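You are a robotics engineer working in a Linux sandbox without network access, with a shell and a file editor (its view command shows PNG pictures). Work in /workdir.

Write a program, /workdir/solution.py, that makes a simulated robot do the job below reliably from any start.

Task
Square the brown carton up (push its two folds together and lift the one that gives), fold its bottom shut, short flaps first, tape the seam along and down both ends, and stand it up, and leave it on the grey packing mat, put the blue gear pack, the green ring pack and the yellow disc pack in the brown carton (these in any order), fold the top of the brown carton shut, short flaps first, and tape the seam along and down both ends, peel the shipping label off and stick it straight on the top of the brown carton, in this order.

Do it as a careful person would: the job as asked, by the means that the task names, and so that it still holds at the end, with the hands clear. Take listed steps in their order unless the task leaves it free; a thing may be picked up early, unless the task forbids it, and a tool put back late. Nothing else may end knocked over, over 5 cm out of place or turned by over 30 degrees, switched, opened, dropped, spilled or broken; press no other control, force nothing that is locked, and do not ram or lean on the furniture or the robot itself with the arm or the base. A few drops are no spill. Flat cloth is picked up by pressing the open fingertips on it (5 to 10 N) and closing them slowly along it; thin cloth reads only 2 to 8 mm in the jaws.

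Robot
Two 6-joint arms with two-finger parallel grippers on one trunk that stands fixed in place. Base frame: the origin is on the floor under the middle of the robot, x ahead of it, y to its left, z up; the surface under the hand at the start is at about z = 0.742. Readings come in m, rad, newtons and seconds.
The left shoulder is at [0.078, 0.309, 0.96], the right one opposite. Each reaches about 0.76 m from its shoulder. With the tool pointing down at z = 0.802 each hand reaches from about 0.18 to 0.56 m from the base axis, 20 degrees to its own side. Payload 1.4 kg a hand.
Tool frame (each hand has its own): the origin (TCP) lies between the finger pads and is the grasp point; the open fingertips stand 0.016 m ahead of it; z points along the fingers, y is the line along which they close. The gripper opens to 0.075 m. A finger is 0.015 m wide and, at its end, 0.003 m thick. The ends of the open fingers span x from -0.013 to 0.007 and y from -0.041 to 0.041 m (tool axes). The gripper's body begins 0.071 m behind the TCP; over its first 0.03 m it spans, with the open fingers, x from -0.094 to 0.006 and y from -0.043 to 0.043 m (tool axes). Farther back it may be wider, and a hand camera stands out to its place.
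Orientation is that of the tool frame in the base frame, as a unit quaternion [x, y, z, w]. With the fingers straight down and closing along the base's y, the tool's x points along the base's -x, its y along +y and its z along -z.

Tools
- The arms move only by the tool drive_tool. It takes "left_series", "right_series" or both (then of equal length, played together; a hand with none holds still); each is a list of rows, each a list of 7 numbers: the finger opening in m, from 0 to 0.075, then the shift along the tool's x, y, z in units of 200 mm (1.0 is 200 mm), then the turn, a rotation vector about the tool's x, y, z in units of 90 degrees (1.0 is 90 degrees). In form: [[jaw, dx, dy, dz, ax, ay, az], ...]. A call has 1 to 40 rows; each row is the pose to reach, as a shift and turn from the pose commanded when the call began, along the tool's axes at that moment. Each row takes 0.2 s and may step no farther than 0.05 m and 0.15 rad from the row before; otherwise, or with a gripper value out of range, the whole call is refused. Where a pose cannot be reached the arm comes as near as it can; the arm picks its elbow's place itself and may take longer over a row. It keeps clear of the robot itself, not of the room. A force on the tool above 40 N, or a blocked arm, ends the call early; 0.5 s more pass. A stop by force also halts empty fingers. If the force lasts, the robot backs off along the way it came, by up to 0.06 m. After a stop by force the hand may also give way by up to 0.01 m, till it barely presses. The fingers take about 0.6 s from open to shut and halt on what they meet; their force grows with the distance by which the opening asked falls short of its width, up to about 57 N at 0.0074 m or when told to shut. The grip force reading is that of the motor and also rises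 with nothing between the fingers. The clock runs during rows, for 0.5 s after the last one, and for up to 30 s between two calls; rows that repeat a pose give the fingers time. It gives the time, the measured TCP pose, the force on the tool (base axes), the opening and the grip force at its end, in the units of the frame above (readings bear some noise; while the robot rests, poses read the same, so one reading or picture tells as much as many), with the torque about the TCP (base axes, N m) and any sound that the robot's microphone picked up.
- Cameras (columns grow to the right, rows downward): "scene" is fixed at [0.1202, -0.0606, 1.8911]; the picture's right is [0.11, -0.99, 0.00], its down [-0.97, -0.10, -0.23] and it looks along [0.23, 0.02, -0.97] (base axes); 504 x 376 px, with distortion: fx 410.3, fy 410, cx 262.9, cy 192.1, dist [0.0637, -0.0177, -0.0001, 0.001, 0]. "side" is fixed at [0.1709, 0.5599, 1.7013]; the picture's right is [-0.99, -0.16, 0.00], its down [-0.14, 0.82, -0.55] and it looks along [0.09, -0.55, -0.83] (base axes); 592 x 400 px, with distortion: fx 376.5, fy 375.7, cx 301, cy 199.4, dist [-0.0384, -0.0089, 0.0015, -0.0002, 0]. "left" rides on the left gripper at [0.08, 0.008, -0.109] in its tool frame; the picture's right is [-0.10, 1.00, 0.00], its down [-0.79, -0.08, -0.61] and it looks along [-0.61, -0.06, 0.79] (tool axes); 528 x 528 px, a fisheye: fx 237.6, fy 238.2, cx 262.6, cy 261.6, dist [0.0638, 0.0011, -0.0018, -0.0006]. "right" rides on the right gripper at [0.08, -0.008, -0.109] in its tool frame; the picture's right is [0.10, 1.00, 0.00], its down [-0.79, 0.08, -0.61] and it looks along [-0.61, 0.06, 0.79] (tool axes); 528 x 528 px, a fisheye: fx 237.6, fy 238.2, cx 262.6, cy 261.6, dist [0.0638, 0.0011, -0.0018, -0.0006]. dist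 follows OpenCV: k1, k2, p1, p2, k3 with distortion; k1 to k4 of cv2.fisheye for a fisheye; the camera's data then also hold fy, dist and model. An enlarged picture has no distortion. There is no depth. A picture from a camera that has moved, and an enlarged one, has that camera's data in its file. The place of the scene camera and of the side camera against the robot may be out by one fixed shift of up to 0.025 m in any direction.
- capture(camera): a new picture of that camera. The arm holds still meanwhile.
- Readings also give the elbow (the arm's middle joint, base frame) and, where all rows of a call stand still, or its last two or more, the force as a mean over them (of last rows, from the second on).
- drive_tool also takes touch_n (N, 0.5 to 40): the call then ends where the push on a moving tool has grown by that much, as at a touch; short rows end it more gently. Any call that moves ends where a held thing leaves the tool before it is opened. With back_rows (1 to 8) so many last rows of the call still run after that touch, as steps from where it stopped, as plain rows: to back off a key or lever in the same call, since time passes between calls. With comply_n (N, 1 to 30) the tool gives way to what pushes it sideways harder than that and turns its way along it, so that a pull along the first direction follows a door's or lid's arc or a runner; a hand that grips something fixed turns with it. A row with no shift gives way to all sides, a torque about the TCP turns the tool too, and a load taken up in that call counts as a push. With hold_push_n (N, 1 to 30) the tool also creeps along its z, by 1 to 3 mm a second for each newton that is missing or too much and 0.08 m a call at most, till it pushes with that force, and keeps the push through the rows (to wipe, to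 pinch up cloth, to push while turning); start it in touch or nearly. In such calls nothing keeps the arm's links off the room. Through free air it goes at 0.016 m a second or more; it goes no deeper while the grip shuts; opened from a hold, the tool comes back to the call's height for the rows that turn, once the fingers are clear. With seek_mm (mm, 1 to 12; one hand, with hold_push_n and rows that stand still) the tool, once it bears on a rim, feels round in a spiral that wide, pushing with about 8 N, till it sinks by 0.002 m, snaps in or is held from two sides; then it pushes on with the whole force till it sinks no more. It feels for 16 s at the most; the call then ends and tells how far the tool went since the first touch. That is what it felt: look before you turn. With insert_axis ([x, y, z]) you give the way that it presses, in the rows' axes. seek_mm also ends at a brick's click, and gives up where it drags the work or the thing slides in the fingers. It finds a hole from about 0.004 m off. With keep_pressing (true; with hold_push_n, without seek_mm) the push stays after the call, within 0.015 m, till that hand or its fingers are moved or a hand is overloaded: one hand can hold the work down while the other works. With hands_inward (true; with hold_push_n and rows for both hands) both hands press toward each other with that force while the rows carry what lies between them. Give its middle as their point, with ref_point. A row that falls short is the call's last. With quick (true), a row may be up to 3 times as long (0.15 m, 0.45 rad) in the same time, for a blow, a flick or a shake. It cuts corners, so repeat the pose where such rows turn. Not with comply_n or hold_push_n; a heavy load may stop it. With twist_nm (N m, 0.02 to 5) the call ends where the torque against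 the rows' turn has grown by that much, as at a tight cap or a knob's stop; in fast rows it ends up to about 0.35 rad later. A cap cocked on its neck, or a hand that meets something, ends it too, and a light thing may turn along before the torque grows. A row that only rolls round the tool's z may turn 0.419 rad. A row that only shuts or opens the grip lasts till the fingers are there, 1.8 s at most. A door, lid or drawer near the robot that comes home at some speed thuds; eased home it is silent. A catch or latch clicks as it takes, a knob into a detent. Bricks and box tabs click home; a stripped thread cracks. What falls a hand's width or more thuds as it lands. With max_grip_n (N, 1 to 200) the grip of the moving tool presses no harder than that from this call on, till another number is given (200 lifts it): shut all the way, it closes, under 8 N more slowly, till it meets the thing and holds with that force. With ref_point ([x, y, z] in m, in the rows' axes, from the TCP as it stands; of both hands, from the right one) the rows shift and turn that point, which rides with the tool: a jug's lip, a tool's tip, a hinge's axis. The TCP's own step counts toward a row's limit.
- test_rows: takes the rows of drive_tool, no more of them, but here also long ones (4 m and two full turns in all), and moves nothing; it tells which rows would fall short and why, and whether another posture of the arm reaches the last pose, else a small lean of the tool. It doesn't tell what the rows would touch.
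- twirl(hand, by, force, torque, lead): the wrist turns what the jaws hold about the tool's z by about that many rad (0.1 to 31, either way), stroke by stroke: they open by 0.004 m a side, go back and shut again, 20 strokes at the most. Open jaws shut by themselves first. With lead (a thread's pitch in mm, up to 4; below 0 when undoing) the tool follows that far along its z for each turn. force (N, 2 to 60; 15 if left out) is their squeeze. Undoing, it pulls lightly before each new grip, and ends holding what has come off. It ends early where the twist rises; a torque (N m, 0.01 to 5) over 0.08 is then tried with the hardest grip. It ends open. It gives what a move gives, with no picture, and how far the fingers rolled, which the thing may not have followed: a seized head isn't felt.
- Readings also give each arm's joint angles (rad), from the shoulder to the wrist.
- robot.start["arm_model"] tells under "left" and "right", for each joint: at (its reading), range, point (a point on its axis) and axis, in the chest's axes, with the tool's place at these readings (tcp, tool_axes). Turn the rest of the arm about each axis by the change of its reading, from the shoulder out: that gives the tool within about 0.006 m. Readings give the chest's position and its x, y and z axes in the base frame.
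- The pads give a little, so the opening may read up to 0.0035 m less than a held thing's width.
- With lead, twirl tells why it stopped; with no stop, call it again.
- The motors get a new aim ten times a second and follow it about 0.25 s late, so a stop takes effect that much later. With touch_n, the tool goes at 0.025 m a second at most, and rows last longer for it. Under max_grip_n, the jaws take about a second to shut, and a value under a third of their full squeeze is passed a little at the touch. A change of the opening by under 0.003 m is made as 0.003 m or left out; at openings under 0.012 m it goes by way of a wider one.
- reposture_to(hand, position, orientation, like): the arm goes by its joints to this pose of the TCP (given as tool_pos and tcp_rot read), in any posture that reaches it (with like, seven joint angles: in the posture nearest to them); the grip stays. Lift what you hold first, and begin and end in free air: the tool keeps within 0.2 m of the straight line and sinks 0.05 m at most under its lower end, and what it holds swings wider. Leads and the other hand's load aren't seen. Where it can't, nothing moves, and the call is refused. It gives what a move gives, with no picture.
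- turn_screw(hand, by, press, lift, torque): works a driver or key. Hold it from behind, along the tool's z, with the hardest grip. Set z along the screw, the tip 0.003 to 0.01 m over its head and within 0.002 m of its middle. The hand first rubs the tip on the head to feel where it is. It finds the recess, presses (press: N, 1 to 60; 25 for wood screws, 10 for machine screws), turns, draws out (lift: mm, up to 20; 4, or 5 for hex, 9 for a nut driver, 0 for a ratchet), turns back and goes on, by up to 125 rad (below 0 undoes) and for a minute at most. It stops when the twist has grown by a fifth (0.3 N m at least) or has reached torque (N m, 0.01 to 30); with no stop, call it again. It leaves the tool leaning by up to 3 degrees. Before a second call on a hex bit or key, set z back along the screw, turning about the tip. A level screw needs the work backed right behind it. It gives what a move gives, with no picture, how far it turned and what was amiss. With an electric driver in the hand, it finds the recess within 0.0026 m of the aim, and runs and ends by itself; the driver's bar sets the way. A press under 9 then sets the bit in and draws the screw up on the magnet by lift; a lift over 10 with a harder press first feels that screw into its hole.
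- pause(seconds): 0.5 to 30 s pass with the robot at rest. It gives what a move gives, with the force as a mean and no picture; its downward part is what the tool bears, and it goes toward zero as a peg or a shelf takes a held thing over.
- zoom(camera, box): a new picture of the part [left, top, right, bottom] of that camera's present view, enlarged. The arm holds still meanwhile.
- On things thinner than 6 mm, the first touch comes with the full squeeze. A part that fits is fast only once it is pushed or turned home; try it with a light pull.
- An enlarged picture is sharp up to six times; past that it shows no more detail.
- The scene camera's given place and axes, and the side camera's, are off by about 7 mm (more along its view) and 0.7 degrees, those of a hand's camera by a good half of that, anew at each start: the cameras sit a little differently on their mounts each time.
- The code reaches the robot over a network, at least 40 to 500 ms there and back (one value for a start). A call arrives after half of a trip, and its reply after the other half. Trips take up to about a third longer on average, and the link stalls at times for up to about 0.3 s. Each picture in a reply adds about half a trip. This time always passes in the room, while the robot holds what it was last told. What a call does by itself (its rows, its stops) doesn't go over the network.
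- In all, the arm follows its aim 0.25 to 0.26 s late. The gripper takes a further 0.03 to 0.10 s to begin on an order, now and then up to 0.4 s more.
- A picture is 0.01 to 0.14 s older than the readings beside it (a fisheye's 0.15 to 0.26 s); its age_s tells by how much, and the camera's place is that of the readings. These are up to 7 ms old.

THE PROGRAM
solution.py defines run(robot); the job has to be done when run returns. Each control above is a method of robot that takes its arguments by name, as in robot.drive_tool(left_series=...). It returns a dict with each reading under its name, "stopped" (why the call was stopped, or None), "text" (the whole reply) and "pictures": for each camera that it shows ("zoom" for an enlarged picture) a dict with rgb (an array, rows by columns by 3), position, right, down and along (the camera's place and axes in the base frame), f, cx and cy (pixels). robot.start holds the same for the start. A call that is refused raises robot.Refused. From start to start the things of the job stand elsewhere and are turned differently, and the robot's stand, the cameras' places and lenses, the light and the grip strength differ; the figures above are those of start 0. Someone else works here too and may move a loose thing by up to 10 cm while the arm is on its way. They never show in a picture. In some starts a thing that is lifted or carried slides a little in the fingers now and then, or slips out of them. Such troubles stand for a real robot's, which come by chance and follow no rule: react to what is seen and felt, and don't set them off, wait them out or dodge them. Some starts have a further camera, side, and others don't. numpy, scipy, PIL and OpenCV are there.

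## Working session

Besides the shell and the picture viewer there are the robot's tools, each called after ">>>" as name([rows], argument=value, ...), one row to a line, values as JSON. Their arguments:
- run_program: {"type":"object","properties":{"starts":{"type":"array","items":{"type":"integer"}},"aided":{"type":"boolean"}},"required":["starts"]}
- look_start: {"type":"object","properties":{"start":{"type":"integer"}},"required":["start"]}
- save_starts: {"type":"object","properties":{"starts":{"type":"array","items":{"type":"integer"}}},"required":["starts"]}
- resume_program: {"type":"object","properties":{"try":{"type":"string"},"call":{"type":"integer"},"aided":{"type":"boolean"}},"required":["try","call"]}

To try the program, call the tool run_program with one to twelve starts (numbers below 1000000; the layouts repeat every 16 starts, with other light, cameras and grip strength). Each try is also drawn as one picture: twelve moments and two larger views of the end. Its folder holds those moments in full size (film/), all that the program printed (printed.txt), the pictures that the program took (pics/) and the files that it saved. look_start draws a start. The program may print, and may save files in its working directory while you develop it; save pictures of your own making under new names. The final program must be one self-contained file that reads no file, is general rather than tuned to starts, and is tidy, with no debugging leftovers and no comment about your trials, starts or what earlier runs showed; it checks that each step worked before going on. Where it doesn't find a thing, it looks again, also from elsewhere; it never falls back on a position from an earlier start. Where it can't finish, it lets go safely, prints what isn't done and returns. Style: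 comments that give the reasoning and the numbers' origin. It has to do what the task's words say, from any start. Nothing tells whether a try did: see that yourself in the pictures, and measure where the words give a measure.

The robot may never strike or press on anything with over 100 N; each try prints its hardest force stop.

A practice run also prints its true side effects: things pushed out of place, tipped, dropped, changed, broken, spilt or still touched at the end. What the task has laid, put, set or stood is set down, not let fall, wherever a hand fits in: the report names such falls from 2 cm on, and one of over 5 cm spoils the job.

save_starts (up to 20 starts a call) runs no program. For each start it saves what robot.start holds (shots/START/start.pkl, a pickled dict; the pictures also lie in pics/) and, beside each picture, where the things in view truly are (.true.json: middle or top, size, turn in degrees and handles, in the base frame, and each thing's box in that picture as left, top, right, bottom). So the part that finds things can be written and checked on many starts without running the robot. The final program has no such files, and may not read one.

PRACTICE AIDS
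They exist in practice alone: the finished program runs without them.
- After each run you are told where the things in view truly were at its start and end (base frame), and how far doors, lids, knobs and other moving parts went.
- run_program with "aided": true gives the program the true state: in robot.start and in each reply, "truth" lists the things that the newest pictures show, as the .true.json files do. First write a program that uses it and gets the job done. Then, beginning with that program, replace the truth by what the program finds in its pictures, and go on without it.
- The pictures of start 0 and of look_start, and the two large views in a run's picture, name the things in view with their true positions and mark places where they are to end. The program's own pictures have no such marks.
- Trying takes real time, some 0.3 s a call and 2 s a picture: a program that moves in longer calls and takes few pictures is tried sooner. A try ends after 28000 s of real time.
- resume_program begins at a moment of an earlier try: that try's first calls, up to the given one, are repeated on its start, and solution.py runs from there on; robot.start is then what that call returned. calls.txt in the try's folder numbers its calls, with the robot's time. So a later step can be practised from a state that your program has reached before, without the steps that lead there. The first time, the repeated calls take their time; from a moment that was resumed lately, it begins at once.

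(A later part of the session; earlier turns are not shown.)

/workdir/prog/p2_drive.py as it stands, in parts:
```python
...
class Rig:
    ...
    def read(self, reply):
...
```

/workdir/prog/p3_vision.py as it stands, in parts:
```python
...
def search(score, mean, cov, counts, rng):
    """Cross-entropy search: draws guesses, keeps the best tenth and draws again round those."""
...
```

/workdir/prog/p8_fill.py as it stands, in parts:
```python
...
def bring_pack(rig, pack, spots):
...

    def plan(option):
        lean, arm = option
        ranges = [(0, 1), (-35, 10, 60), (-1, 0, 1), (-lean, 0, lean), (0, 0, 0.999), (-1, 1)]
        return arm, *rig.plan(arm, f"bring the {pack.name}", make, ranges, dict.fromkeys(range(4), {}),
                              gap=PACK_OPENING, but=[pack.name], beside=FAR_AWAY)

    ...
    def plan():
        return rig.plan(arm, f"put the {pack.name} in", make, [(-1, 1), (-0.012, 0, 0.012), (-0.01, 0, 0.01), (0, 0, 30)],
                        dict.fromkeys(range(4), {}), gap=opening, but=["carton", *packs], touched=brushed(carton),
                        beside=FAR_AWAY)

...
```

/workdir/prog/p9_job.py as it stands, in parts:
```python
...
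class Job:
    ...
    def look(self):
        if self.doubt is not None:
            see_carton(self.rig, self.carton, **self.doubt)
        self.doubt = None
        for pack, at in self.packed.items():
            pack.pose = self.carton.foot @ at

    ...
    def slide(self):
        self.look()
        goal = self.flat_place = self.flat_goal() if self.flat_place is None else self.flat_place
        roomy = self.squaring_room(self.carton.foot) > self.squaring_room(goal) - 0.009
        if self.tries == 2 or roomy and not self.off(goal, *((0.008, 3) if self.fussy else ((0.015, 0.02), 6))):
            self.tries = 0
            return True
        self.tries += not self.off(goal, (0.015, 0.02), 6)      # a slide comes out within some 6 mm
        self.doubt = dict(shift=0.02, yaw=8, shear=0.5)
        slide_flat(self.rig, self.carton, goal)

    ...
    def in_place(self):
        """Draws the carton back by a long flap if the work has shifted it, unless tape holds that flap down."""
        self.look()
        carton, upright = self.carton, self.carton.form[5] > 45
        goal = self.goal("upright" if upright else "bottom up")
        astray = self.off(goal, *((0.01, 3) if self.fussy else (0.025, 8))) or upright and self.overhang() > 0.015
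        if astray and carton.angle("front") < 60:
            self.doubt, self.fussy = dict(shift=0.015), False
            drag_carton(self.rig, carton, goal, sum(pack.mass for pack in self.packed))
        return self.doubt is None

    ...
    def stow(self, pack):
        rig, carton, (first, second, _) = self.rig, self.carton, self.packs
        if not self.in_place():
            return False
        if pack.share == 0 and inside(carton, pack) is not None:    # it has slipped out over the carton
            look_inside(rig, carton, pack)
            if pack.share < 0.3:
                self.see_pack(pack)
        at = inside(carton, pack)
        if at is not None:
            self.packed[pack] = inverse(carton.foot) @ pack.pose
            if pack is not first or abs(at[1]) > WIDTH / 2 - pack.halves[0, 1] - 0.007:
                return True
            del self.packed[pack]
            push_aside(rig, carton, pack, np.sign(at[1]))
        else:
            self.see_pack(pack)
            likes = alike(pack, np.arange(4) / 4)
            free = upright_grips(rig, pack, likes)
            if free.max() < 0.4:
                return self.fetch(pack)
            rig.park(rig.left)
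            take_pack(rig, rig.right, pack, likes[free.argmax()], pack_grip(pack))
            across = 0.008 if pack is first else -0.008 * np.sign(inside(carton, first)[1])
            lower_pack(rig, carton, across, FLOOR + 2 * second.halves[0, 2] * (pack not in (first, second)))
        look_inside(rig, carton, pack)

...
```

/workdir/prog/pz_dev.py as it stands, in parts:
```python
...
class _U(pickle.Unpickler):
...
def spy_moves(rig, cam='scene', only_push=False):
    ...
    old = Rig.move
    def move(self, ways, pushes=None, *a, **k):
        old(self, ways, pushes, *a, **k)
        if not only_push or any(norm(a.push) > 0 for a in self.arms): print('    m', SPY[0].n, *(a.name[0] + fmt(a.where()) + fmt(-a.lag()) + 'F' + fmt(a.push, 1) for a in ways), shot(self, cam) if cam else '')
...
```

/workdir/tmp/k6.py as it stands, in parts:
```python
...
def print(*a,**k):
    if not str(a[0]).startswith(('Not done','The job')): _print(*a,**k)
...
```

View /workdir/tmp/m.png

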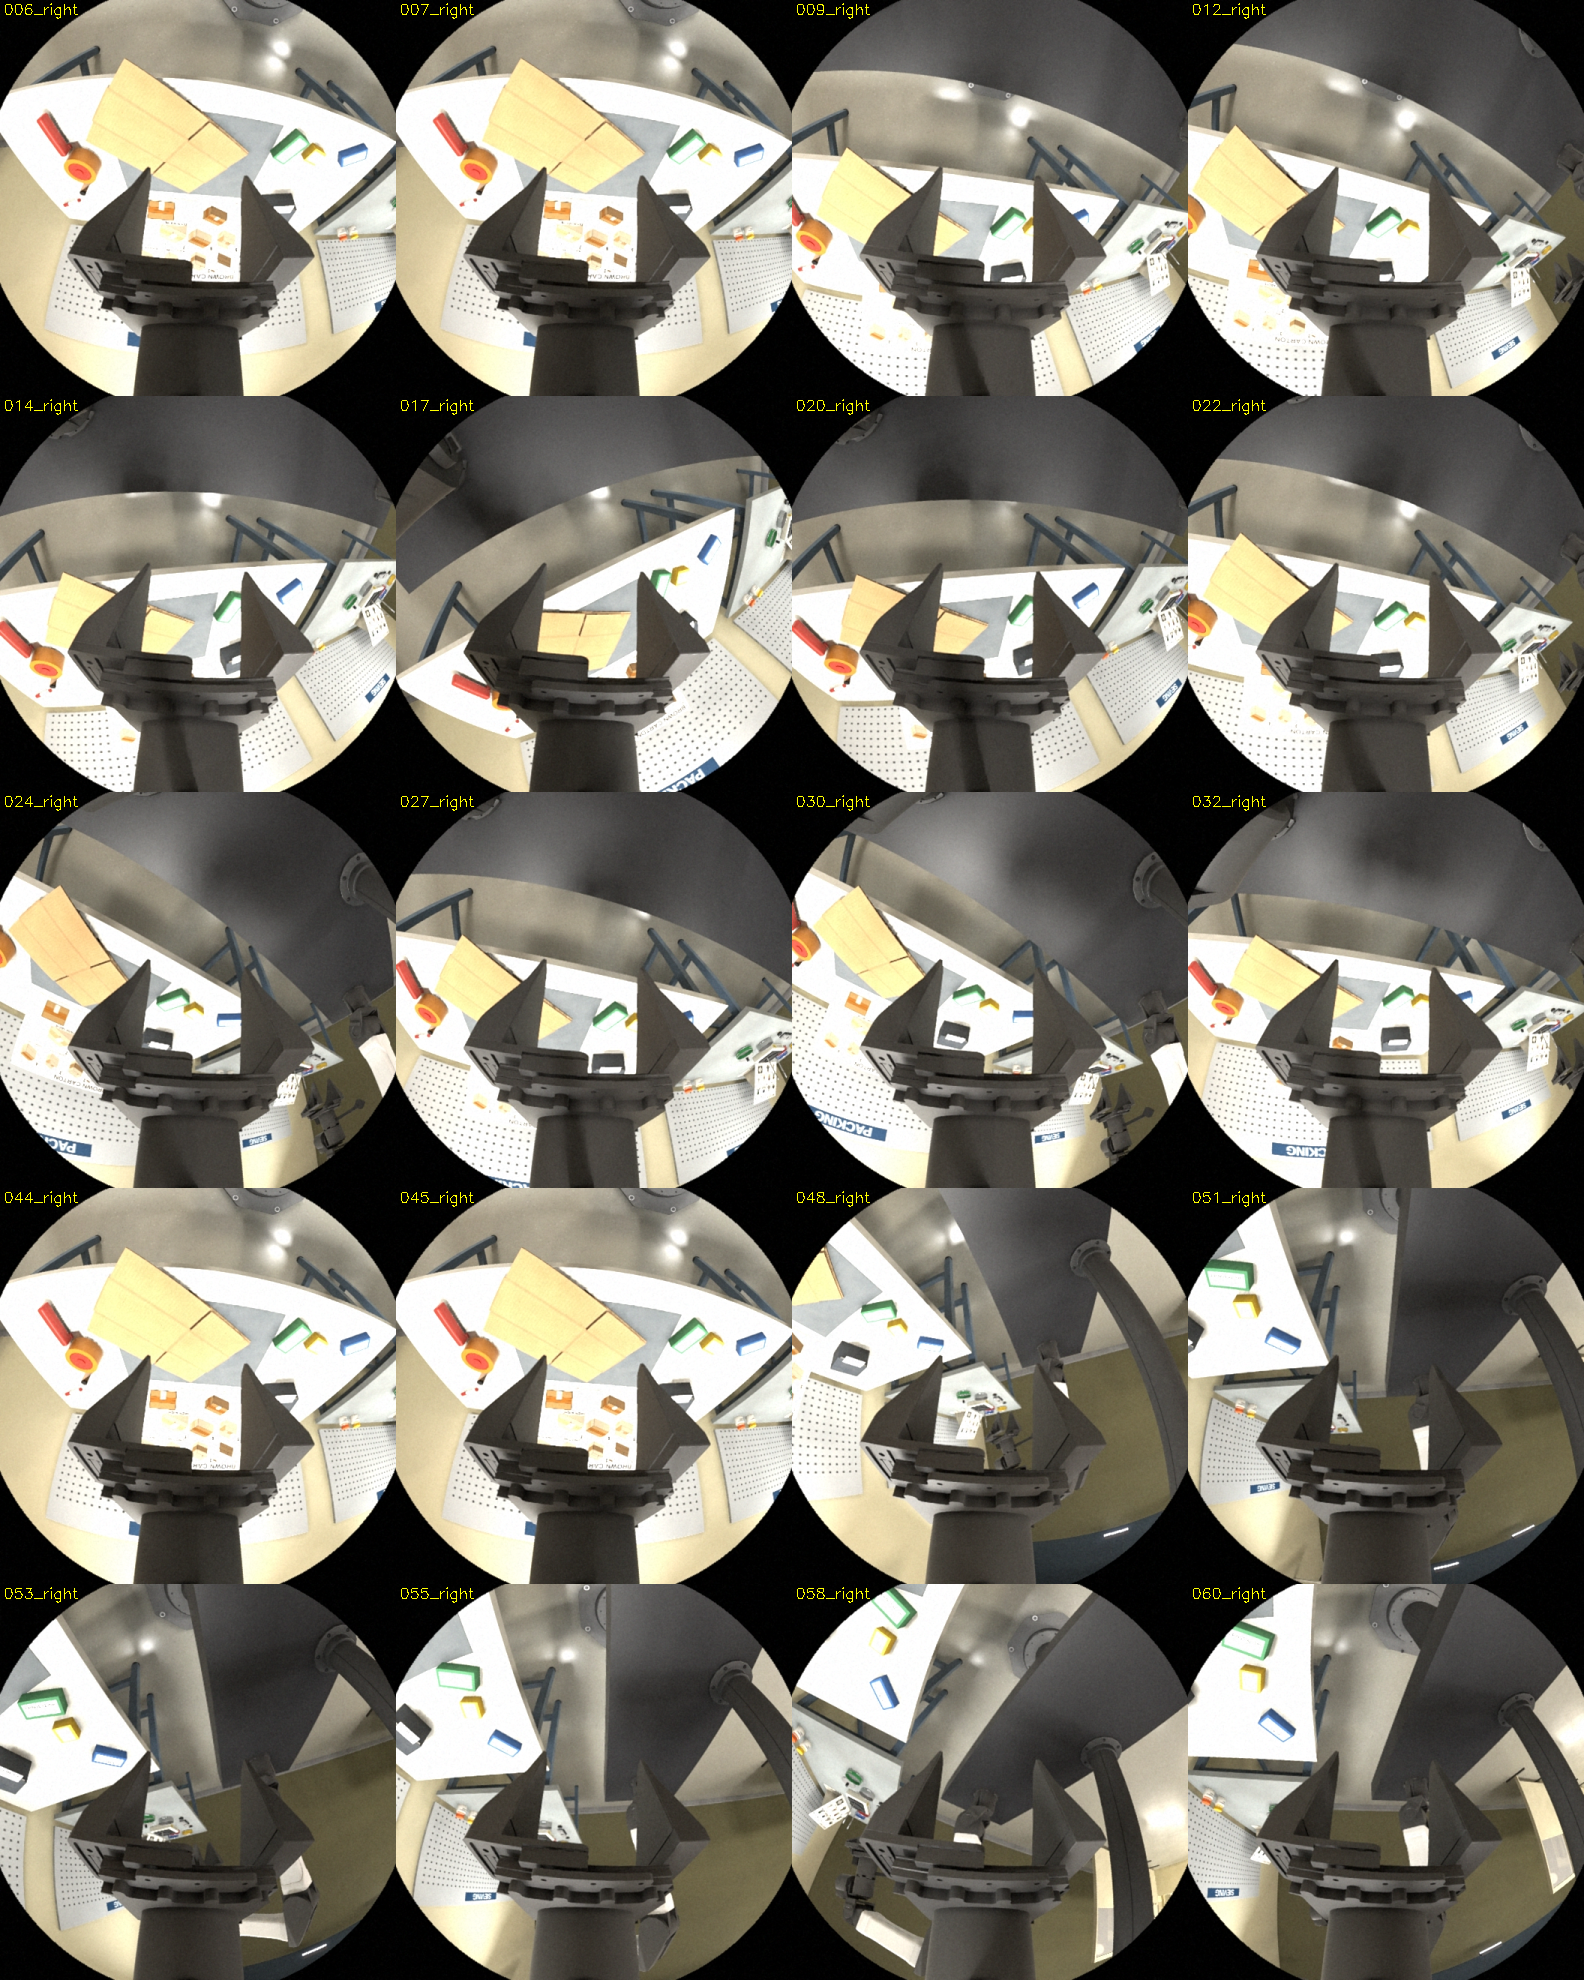

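View /workdir/runs/117_start181/film.png

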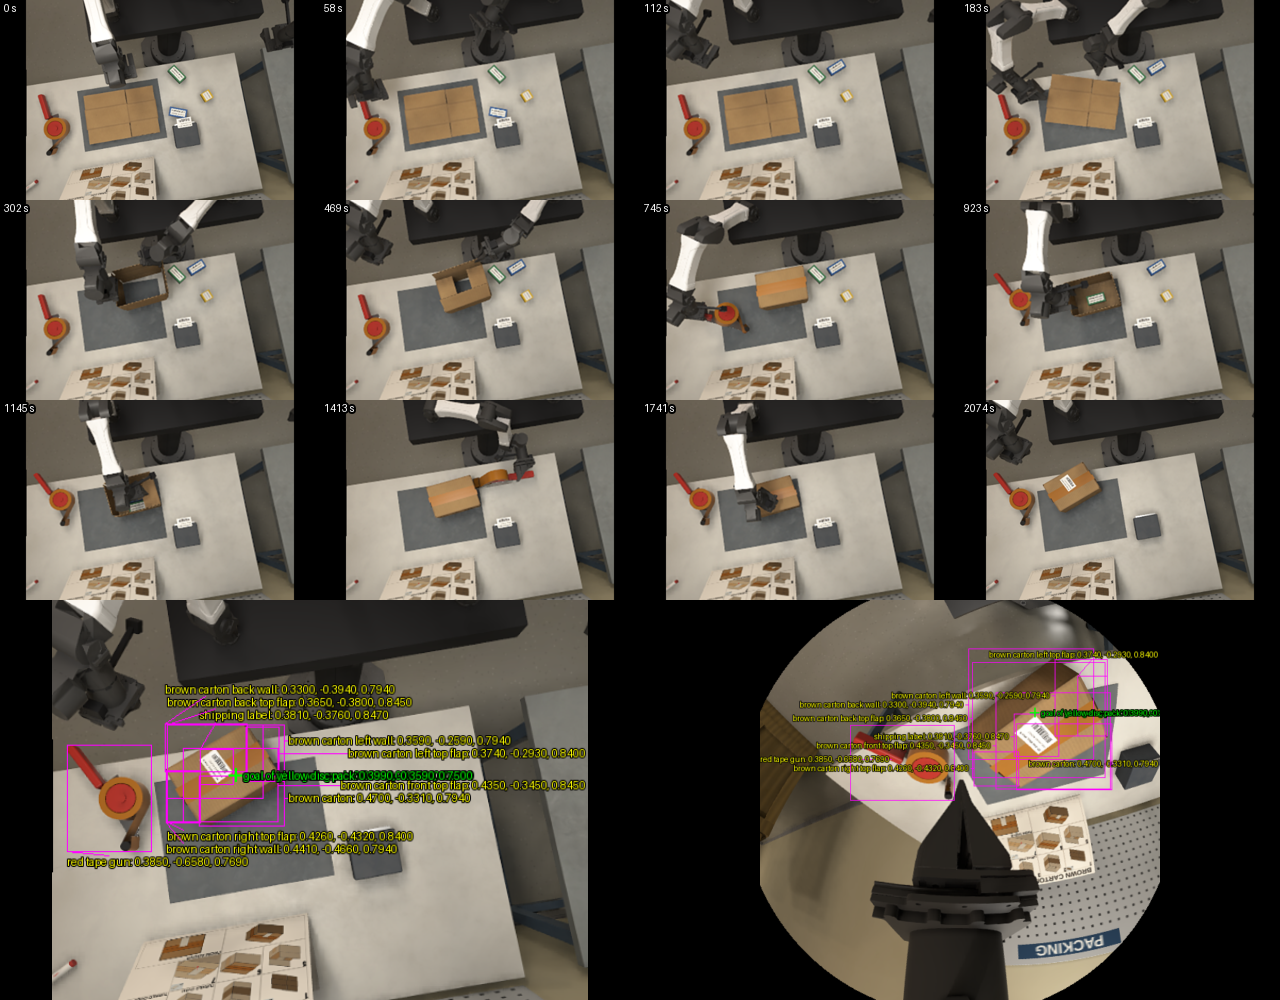

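```bash
cd /workdir; grep -n "^def mat_to_table" -A16 prog/p3_vision.py | cut -d- -f2-; awk '/^def find_mat/,/^def get_bearings/' prog/p3_vision.py; awk '/^def fit_mat/,/^def learn/' prog/p3_vision.py | head -50; grep -n "MAT_TINT" prog/p*.py | head; sed -n '/^class View/,/def project/p' prog/p3_vision.py; cat cal/replay.py | head -40
```

```text
185:def mat_to_table(inside, outside):
    """The table is about e^0.65 times as bright as the mat, alike in all three colours."""
    step = outside - inside
    return (step.min(-1) > 0.3) & (step.max(-1) < 1.0) & (np.ptp(step, axis=-1) < 0.22)


def mat_likeness(view, mats, width):
    """For a stack of mat poses: the share of the outline that has mat just inside and table just outside."""
    inside, outside = (view.project(carry(mats, MAT_POINTS[::3] + MAT_OUTWARD[::3] * w)) for w in (-width, width))
    shown = view.sample(view.shown, inside) * view.sample(view.shown, outside)
    return (mat_to_table(view.sample(view.log, inside), view.sample(view.log, outside)) * shown).mean(-1)


def fit_mat(view, mat, cov):
    """The twist by which the camera stood off view.frame, given its covariance; and how well the mat fits."""
    def seen_as(twist):
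        return view.frame @ inverse(nudged(view.frame, twist)) @ mat
def find_mat(rig):
    """First sight of the mat, from high over the middle of the right arm's reach."""
    arm = rig.right
    for y, azimuth in ((-0.25, 0), (-0.2, 30), (-0.35, -15)):
        rig.mat = None
        for each in rig.arms:
            each.error_cov = np.diag(ERROR_SD ** 2)
            each.set_error(ERROR_MEAN)
        rig.travel(arm, pose((0.33, y, 1.03), attitude(azimuth, 20)))
        view = take_view(rig, arm)

        def mats(x):    # the mat's x and y, and a turn of the camera
            moved = nudged(view.frame, np.concatenate([0 * x[..., 2:], x[..., 2:]], -1))
            return view.frame @ inverse(moved) @ flat_pose(x[..., 0], x[..., 1], 0, MAT_Z)

        x = search(lambda x: sum(mat_likeness(view, mats(x), w) for w in (0.005, 0.012, 0.025)),
                   vec(0.48, y, 0, 0, 0), np.diag(vec(0.12, 0.14, 0.035, 0.035, 0.06) ** 2),
                   (20000, 3000, 1500, 1500, 1500, 1500), rig.rng)
        rig.mat = flat_pose(x[0], x[1], 0, MAT_Z)
        if take_view(rig, arm).fit > 0.45:
            return
    raise Mishap("the grey mat is not to be seen")


def calibrate(rig, arm):
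    """Looks at the mat from where the arm's model is least sure, till five pictures have shown it well.
    Gives these, and the hand's mean place in them: true, and as read."""
    outline, views, places = carry(rig.mat, MAT_POINTS[::4]), [], []
    for _ in range(10):
        tools, share = viewpoints(rig, arm, outline, (0.28, 0.62), (25, 90))
        tools = tools[share >= min(0.8, 0.9 * share.max())][:25]
        angles = arm.joints(tools)[0] - arm.error[:6]
        J = slope(lambda error: twist_between(tools, arm.pose_at(angles, error)), arm.error)
        doubt = np.linalg.slogdet(J @ arm.error_cov @ J.transpose(0, 2, 1) + np.diag(PICTURE_SD ** 2))[1]
        with contextlib.suppress(Mishap):       # any place on the way will do, too
            rig.travel(arm, tools[np.argmax(doubt * bool(views) - norm(angles - arm.q))], OPEN)
        view = take_view(rig, arm)
        if view.fit > 0.4:
            views.append(view)
            places.append((place(arm.pose), place(arm.reading)))
        if len(views) == 5:
            calibrate_mount(arm, views, inverse(arm.reading) @ given_frame(view.lens))
            return views, np.mean(places, 0)
    raise Mishap(f"the {arm.name} camera doesn't show the mat well enough")


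def get_bearings(rig):
def fit_mat(view, mat, cov):
    """The twist by which the camera stood off view.frame, given its covariance; and how well the mat fits."""
    def seen_as(twist):
        return view.frame @ inverse(nudged(view.frame, twist)) @ mat

    def outline(*_):
        return np.zeros(len(MAT_POINTS), int), MAT_POINTS, MAT_ALONG, MAT_OUTWARD, mat_to_table

    none = np.zeros(6)
    doubt = np.percentile(norm(slope(lambda t: view.project(carry(seen_as(t), MAT_POINTS)), none)
                               @ np.linalg.cholesky(cov)).max(1), 75)
    guess = none
    if doubt > 2.5:     # pixels
        guess = search(lambda t: sum(mat_likeness(view, seen_as(t), w) for w in (0.005, 0.012, 0.025)),
                       none, cov, (3000, 800, 800, 800, 800), np.random.default_rng(0))
    return refine([view], lambda t: seen_as(t)[None], outline, guess, none, cov, (7, 5, 3, 2))


def learn(arm, J, cov, change, cov_after):
prog/p3_vision.py:15:MAT_TINT = vec(-0.04, -0.05)
prog/p3_vision.py:254:                arm.tints.append(np.median(view.tint(inside[good]), 0) - MAT_TINT)
class View:
    """A picture of a hand's fisheye camera, and where that camera truly stood."""

    def __init__(self, picture, frame):
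        self.lens, self.frame = picture, frame
        self.rgb = cv2.GaussianBlur(picture["rgb"].astype(np.float32), (0, 0), 0.6)
        self.log = np.log(cv2.GaussianBlur(self.rgb, (0, 0), 0.7) + 2)
        self.white, self.masks = np.zeros(2), {}
        rows, columns = np.indices(self.rgb.shape[:2])
        self.shown = (np.hypot(columns - picture["cx"], rows - picture["cy"]) < 1.16 * picture["f"]).astype(np.uint8)
        self.light = np.percentile(self.log[self.shown > 0, 1], 92)

    def project(self, points):
exec(open('/workdir/lib2.py').read())
import sys,time
class Fake:
    class Refused(Exception): pass
    def __init__(s): s.start=dict(left_tool_pos=[.27,.45,.97],right_tool_pos=[.22,-.52,.97],**{h+k:v for h in('left','right') for k,v in(('_tcp_rot',[0,1,0,0]),('_finger_gap',.075),('_ft_force',[0,0,0]))}); s.r0=dict(s.start)
    def set(s,e):
        h=e['h']; s.r=dict(s.r0,pictures={h:e['pic']}); s.r[h+'_tool_pos']=place(e['T']); s.r[h+'_tcp_rot']=Rotation.from_matrix(axes(e['T'])).as_quat(); s.r[h+'_finger_gap']=e['gap']
    def capture(s,camera): return s.r
def overlay(v,pts=(),sc=.6):
    o=np.ascontiguousarray(v.lens['rgb'][...,::-1]).copy(); o[v.shown==0]=o[v.shown==0]//2+np.uint8([60,0,60])
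    for P,c in pts:
        for p in v.project(P): cv2.circle(o,(int(round(p[0])),int(round(p[1]))),1,c,-1)
    return cv2.resize(o,None,fx=sc,fy=sc,interpolation=cv2.INTER_AREA)
def sheet(ims,cols,f='/workdir/tmp/a.png'):
    ims=ims+[0*ims[0]]*(-len(ims)%cols); cv2.imwrite(f,np.vstack([np.hstack(ims[i:i+cols]) for i in range(0,len(ims),cols)]))
def load_run(f):
    d=pickle.load(open(f,'rb')); vs=[unpack_view(v) for v in d['views']]
    W=d['mat']@pose(-vec(*d['truth']['grey packing mat']['top']))   # truth -> model world
    return vs,d['truth'],W,d['mat']
RUNS=sorted(glob.glob('/workdir/runs/06[01]_start*/views.pkl'))
def tpose(t,W,k='centre'): return W@pose(vec(*t[k]),turn(Z,t['yaw']))
def crop(v,c,size,pts=(),px=360):
    """pinhole-like enlargement round the point c"""
    d=unit(c-place(v.frame)); r=unit(np.cross(d,Z)+1e-6); dn=np.cross(d,r); g=(np.arange(px)/px-.5)*size
    P=c+g[None,:,None]*r+g[:,None,None]*dn; uv=v.project(P).astype(np.float32)
    o=cv2.remap(np.ascontiguousarray(v.lens['rgb'][...,::-1]),uv,None,cv2.INTER_CUBIC); m=v.sample(v.shown,uv)==0; o[m]=o[m]//2+np.uint8([40,0,40])
    e=place(v.frame); D=norm(c-e)
    for Q,col in pts:
        if len(Q)==0: continue
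        w=Q-e; w=w*(D/(w@d))[:,None]
        for a,b in zip((w@r/size+.5)*px,(w@dn/size+.5)*px):
            if abs(a)<5000 and abs(b)<5000: cv2.circle(o,(int(round(a)),int(round(b))),1,col,-1)
    return o
def best_views(vs,c,n): return sorted([v for v in vs if v.sees(c[None])[0]],key=lambda v:norm(place(v.frame)-c))[:n]
def outl(t,v):
    F=t.frames(np.r_[np.zeros(6),t.form]); part,local,*_=t.outline(v,F); return np.einsum("nij,nj->ni",axes(F)[part],local)+place(F)[part]
```

```bash
cd /workdir; python3 - <<'E'
import re,glob
s=''.join(open(f).read() for f in sorted(glob.glob('prog/p[0-9]*.py')))
for n in ('slide_flat','drag_carton','see_carton','push_aside'):
    m=re.search(r'^def %s\(.*?(?=^\S)'%n, s+'\nx', re.S|re.M)
    i=s.index('def %s('%n); j=s.index('\n\n\n',i); print(s[i:j],'\n')
i=s.index('    def plan('); print(s[i:s.index('\n\n',i)])
i=s.index('    def move('); print(s[i:i+900])
E
```

```text
def slide_flat(rig, carton, goal):
    """Takes the flat carton between two fingertips, by its folds or its flaps' edges, and slides it toward the
    goal, turning it by 40 degrees at most. Pressed on from above, it would stick to the mat."""
    by = np.clip(wrap(heading(goal[:3, 0]) - carton.yaw), -40, 40)
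    flanks = np.array([(x, y, -1) for x in (0, -1) for y in (-0.47, 0.47)]).T      # the shut fingers' edges

    def grip(arm, feet, quarters, offset, choosy):
        rightward, forward = (turn(Z, -90 * quarters) @ v for v in (X, Y))
        inward = -MIRROR[arm.name] * rightward
        spot = offset * forward - inward * (LONG_CREASE + FLAP if quarters % 2 else (LENGTH + WIDTH) / 2)
        low = spot[0] < -0.1        # the right part of the flat stands 5 mm off the mat
        spot[2] = 0 if low else 0.0055
        track = np.vstack([carry(feet[0], spot - 0.016 * inward + [0.035 * Z, 0 * Z]), carry(feet, spot)])
        normals, ahead = axes(feet) @ inward, track[-1] - track[2]

        def make(azimuth, tilt, roll):
            R = attitude(heading(track[4] - ARM_BASE[arm.name]) + azimuth, tilt, roll)
            points = leading(R, normals[2])
            rise = rise_of(R, points)
            # The tip has to meet the low edge with its very end, or with a flank that doesn't hang over it.
            good = ((normals[::4] @ R @ flanks / (R @ flanks)[:, 2:]).max((1, 2)) < 0.3) & (rise < 0.0045 - 0.0025 * low)
            # A finger that is pushed along point first digs in where it touches the mat.
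            firm = gripping(R, normals[0]) & gripping(R, normals[-1]) & (R[..., 2] @ ahead < 0.15 * norm(ahead) + 0.003)
            return only(good & (firm | (not choosy)), holding(track + rise[:, None, None] * Z, R[:, None], points[:, None])), points

        return *rig.plan(arm, "slide the carton", make, [(-140, 0, 140), (0, 25, 55), (-180, 180)],
                         dict.fromkeys((0, 1, 4, 6), {}), gap=0, but=["carton"], beside=FAR_AWAY), normals, 3 * normals - 1.5 * low * Z

    def plan(option):
        choosy, share, quarters, offset = option
        feet = blend(carton.foot, flat_pose(*place(goal)[:2], carton.yaw + by, MAT_Z), np.linspace(0, share, 5)[:, None])
        excess = toward_leaflet(rig, carton, feet)
        feet = shifted(feet, -np.outer(np.maximum(excess - max(excess[0], 0), 0), X))
        return {arm: grip(arm, feet, quarters, offset, choosy) for arm in rig.arms}, feet[-1]

    askew = (carton.yaw + by / 2 + 90) / 90
    sides = sorted((n for n in range(-4, 5) if abs(n - askew) < 0.7), key=lambda n: abs(n - askew))
    grips, end = first_of(plan, list(itertools.product((True, False), (1, 0.5), sides, (0, -0.045, 0.045, -0.09, 0.09))))
    for arm, (way, arm.point, _, _) in grips.items():
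        rig.travel(arm, way[0], 0)
        check_carton(rig, arm, carton)
        rig.settle(arm, way[1], step=0.012)
    rig.move({arm: shifted(way[2], 0.003 * normals[0]) for arm, (way, _, normals, _) in grips.items()},
             {arm: pushes[0] * Z for arm, (_, _, _, pushes) in grips.items()}, step=0.005)
    rig.move({arm: way[2:] for arm, (way, _, _, _) in grips.items()},
             {arm: pushes for arm, (_, _, _, pushes) in grips.items()}, step=0.01, least=3, rest=2)
    for _ in range(2):      # friction holds the soft arms back along the carton's edges
        along = np.cross(Z, grips[rig.left][2][-1])
        behind = {arm: along * (along @ (carry(way[-1], arm.point) - arm.where())) for arm, (way, _, _, _) in grips.items()}
        note('   lag', *(fmt(b) + fmt(-arm.lag()) + fmt(arm.force, 1) for arm, b in behind.items()))  #dev
        if max(map(norm, behind.values())) > 0.004:
            rig.move({arm: shifted(arm.aim, lag) for arm, lag in behind.items()}, step=0.005, rest=1)
    rig.move({arm: shifted(way[-1], np.array([0 * Z, -0.01 * normals[-1], 0.04 * Z - 0.01 * normals[-1]]))
              for arm, (way, _, normals, _) in grips.items()}, {arm: np.zeros((3, 3)) for arm in grips}, least=2)
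    carton.lay(*place(end)[:2], heading(end[:3, 0]), False) 

def drag_carton(rig, carton, goal, mass):
    """Draws the standing carton, with so much mass in it, along by a long flap, turning it by 45 degrees at most."""
    by = np.clip(wrap(heading(goal[:3, 0]) - carton.yaw), -45, 45)

    def plan(option):
        share, flap, arm = option
        feet = blend(carton.foot, flat_pose(*place(goal)[:2], carton.yaw + by, MAT_Z), np.linspace(0, share, 3)[:, None])
        states = [carton.posed(foot @ inverse(carton.foot) @ carton.pose) for foot in feet]
        return Pinch(rig, arm, flap, states), states[-1]

    grip, end = first_of(plan, list(itertools.product((1, 0.5), ("front", "back"), rig.arms)))
    rig.park(rig.other(grip.arm))
    grip.take()
    grip.lead(FRICTION * 9.81 * mass * unit(place(end.pose) - place(carton.pose)), step=0.008, rest=3)
    grip.let_go()
    carton.pose = end.pose 

def see_carton(rig, carton, shift=0.008, yaw=4, shear=3, scan=(), others=()):
    views = see(rig, carton, rig.arms, shift, yaw, np.r_[shear, np.full(8, 2)], scan, others)
    if carton.standing and carton.pose[1, 0] > 0:       # the front is the long wall that faces the robot
        vars(carton).update(vars(carton.half_turned()))
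    return views 

def push_aside(rig, carton, pack, side):
    """The shut fingertips go down beside the pack and push it to a long wall."""
    arm, (along, across, up) = rig.right, inside(carton, pack)
    behind, last = side * across - pack.halves[0, 1], WIDTH / 2 - 2 * pack.halves[0, 1]
    # 0.01 m above their end, where they meet the pack's edge, the fingers are 0.009 m thick on either side.
    track = np.array([(np.clip(along, -0.006, 0.006), side * b, up + pack.halves[0, 2] + z) for b, z in (
        (behind - 0.016, 0.01), (behind - 0.016, -0.01), (behind - 0.009, -0.01), (last - 0.009, -0.01), (last - 0.018, 0.01))])

    def make(way_round, first, second, lean):
        leans = side * (np.outer(first, (1, 1, 1, 0, 0)) + np.outer(second, (0, 0, 0, 1, 1)))
        way = carton.foot @ holding(track, turn(X, leans) @ attitude(180 * (way_round > 0), 0)[:, None])
        return [np.concatenate([way_down(way[:, 0], lean), way[:, 1:-1], way_down(way[:, -1], lean)[:, ::-1]], 1)]

    way, = rig.plan(arm, f"push the {pack.name} aside", make, [(-1, 1), (-20, -5, 5), (-5, 0, 15), (0, 0, 30)],
                    dict.fromkeys((0, 1, 2, 4, 6, 9, 10), {}), 0.05, gap=0, but=["carton", pack.name],
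                    touched=brushed(carton), beside=FAR_AWAY)
    arm.point = TIP
    rig.travel(arm, way[0], 0)
    descend(rig, arm, way[1], way[3])
    rig.settle(arm, way[3], 0.002)
    rig.move({arm: way[4:6]}, step=0.005)
    rig.move({arm: way[6]}, {arm: FRICTION * 9.81 * pack.mass * side * carton.pose[:3, 1]}, step=0.004, rest=3)
    watch(rig, arm)  #dev
    rig.move({arm: way[7:]}, {arm: np.zeros((4, 3))}, step=0.02, least=2)
    pack.pose = shifted(pack.pose, side * (last - behind) * carton.pose[:3, 1]) 

    def plan(self, arm, what, make, ranges, checks, enough=0.1, **scene):
        """Searches for a good way to do something. `make` turns columns of values from the `ranges` (least, best,
        most; without a best one, all are as good) into a stack of ways, each a few tool poses, and further stacks.
        `checks` names the poses to check, with those arguments of `freedom` in which they differ from `scene`.
        Gives the best way and what belongs to it, if its freedom is `enough`."""
        low, best, high = np.transpose([r if len(r) == 3 else (r[0], np.mean(r), r[1]) for r in ranges])
        wished = np.array([len(r) == 3 for r in ranges])
        shares = self.rng.uniform(-1, 1, (600, len(best))) * np.linspace(0, 1, 600)[:, None] ** (0.4 * wished)
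    def move(self, ways, pushes=None, step=0.03, rest=0, least=1, **options):
        """Leads each arm of `ways` through its true poses, with equally many for both. `pushes` are the forces
        that the tools exert there (or, given once, at the end). A row covers `step` at most, each stretch has
        `least` rows or more, and `rest` more rows stand still at the end."""
        ways = {arm: list(np.reshape(way, (-1, 4, 4))) for arm, way in ways.items()}
        count = max(map(len, ways.values()))
        forces, commands = {}, {arm: [] for arm in ways}
        for arm in ways:
            push = np.asarray((pushes or {}).get(arm, arm.push), float)
            forces[arm] = push if push.ndim == 2 else np.linspace(arm.push, push, count + 1)[1:]
        for i in range(count):
            twists = [twist_between(arm.aim, way[i]) for arm, way in ways.items()]
            rows = max(lea
```

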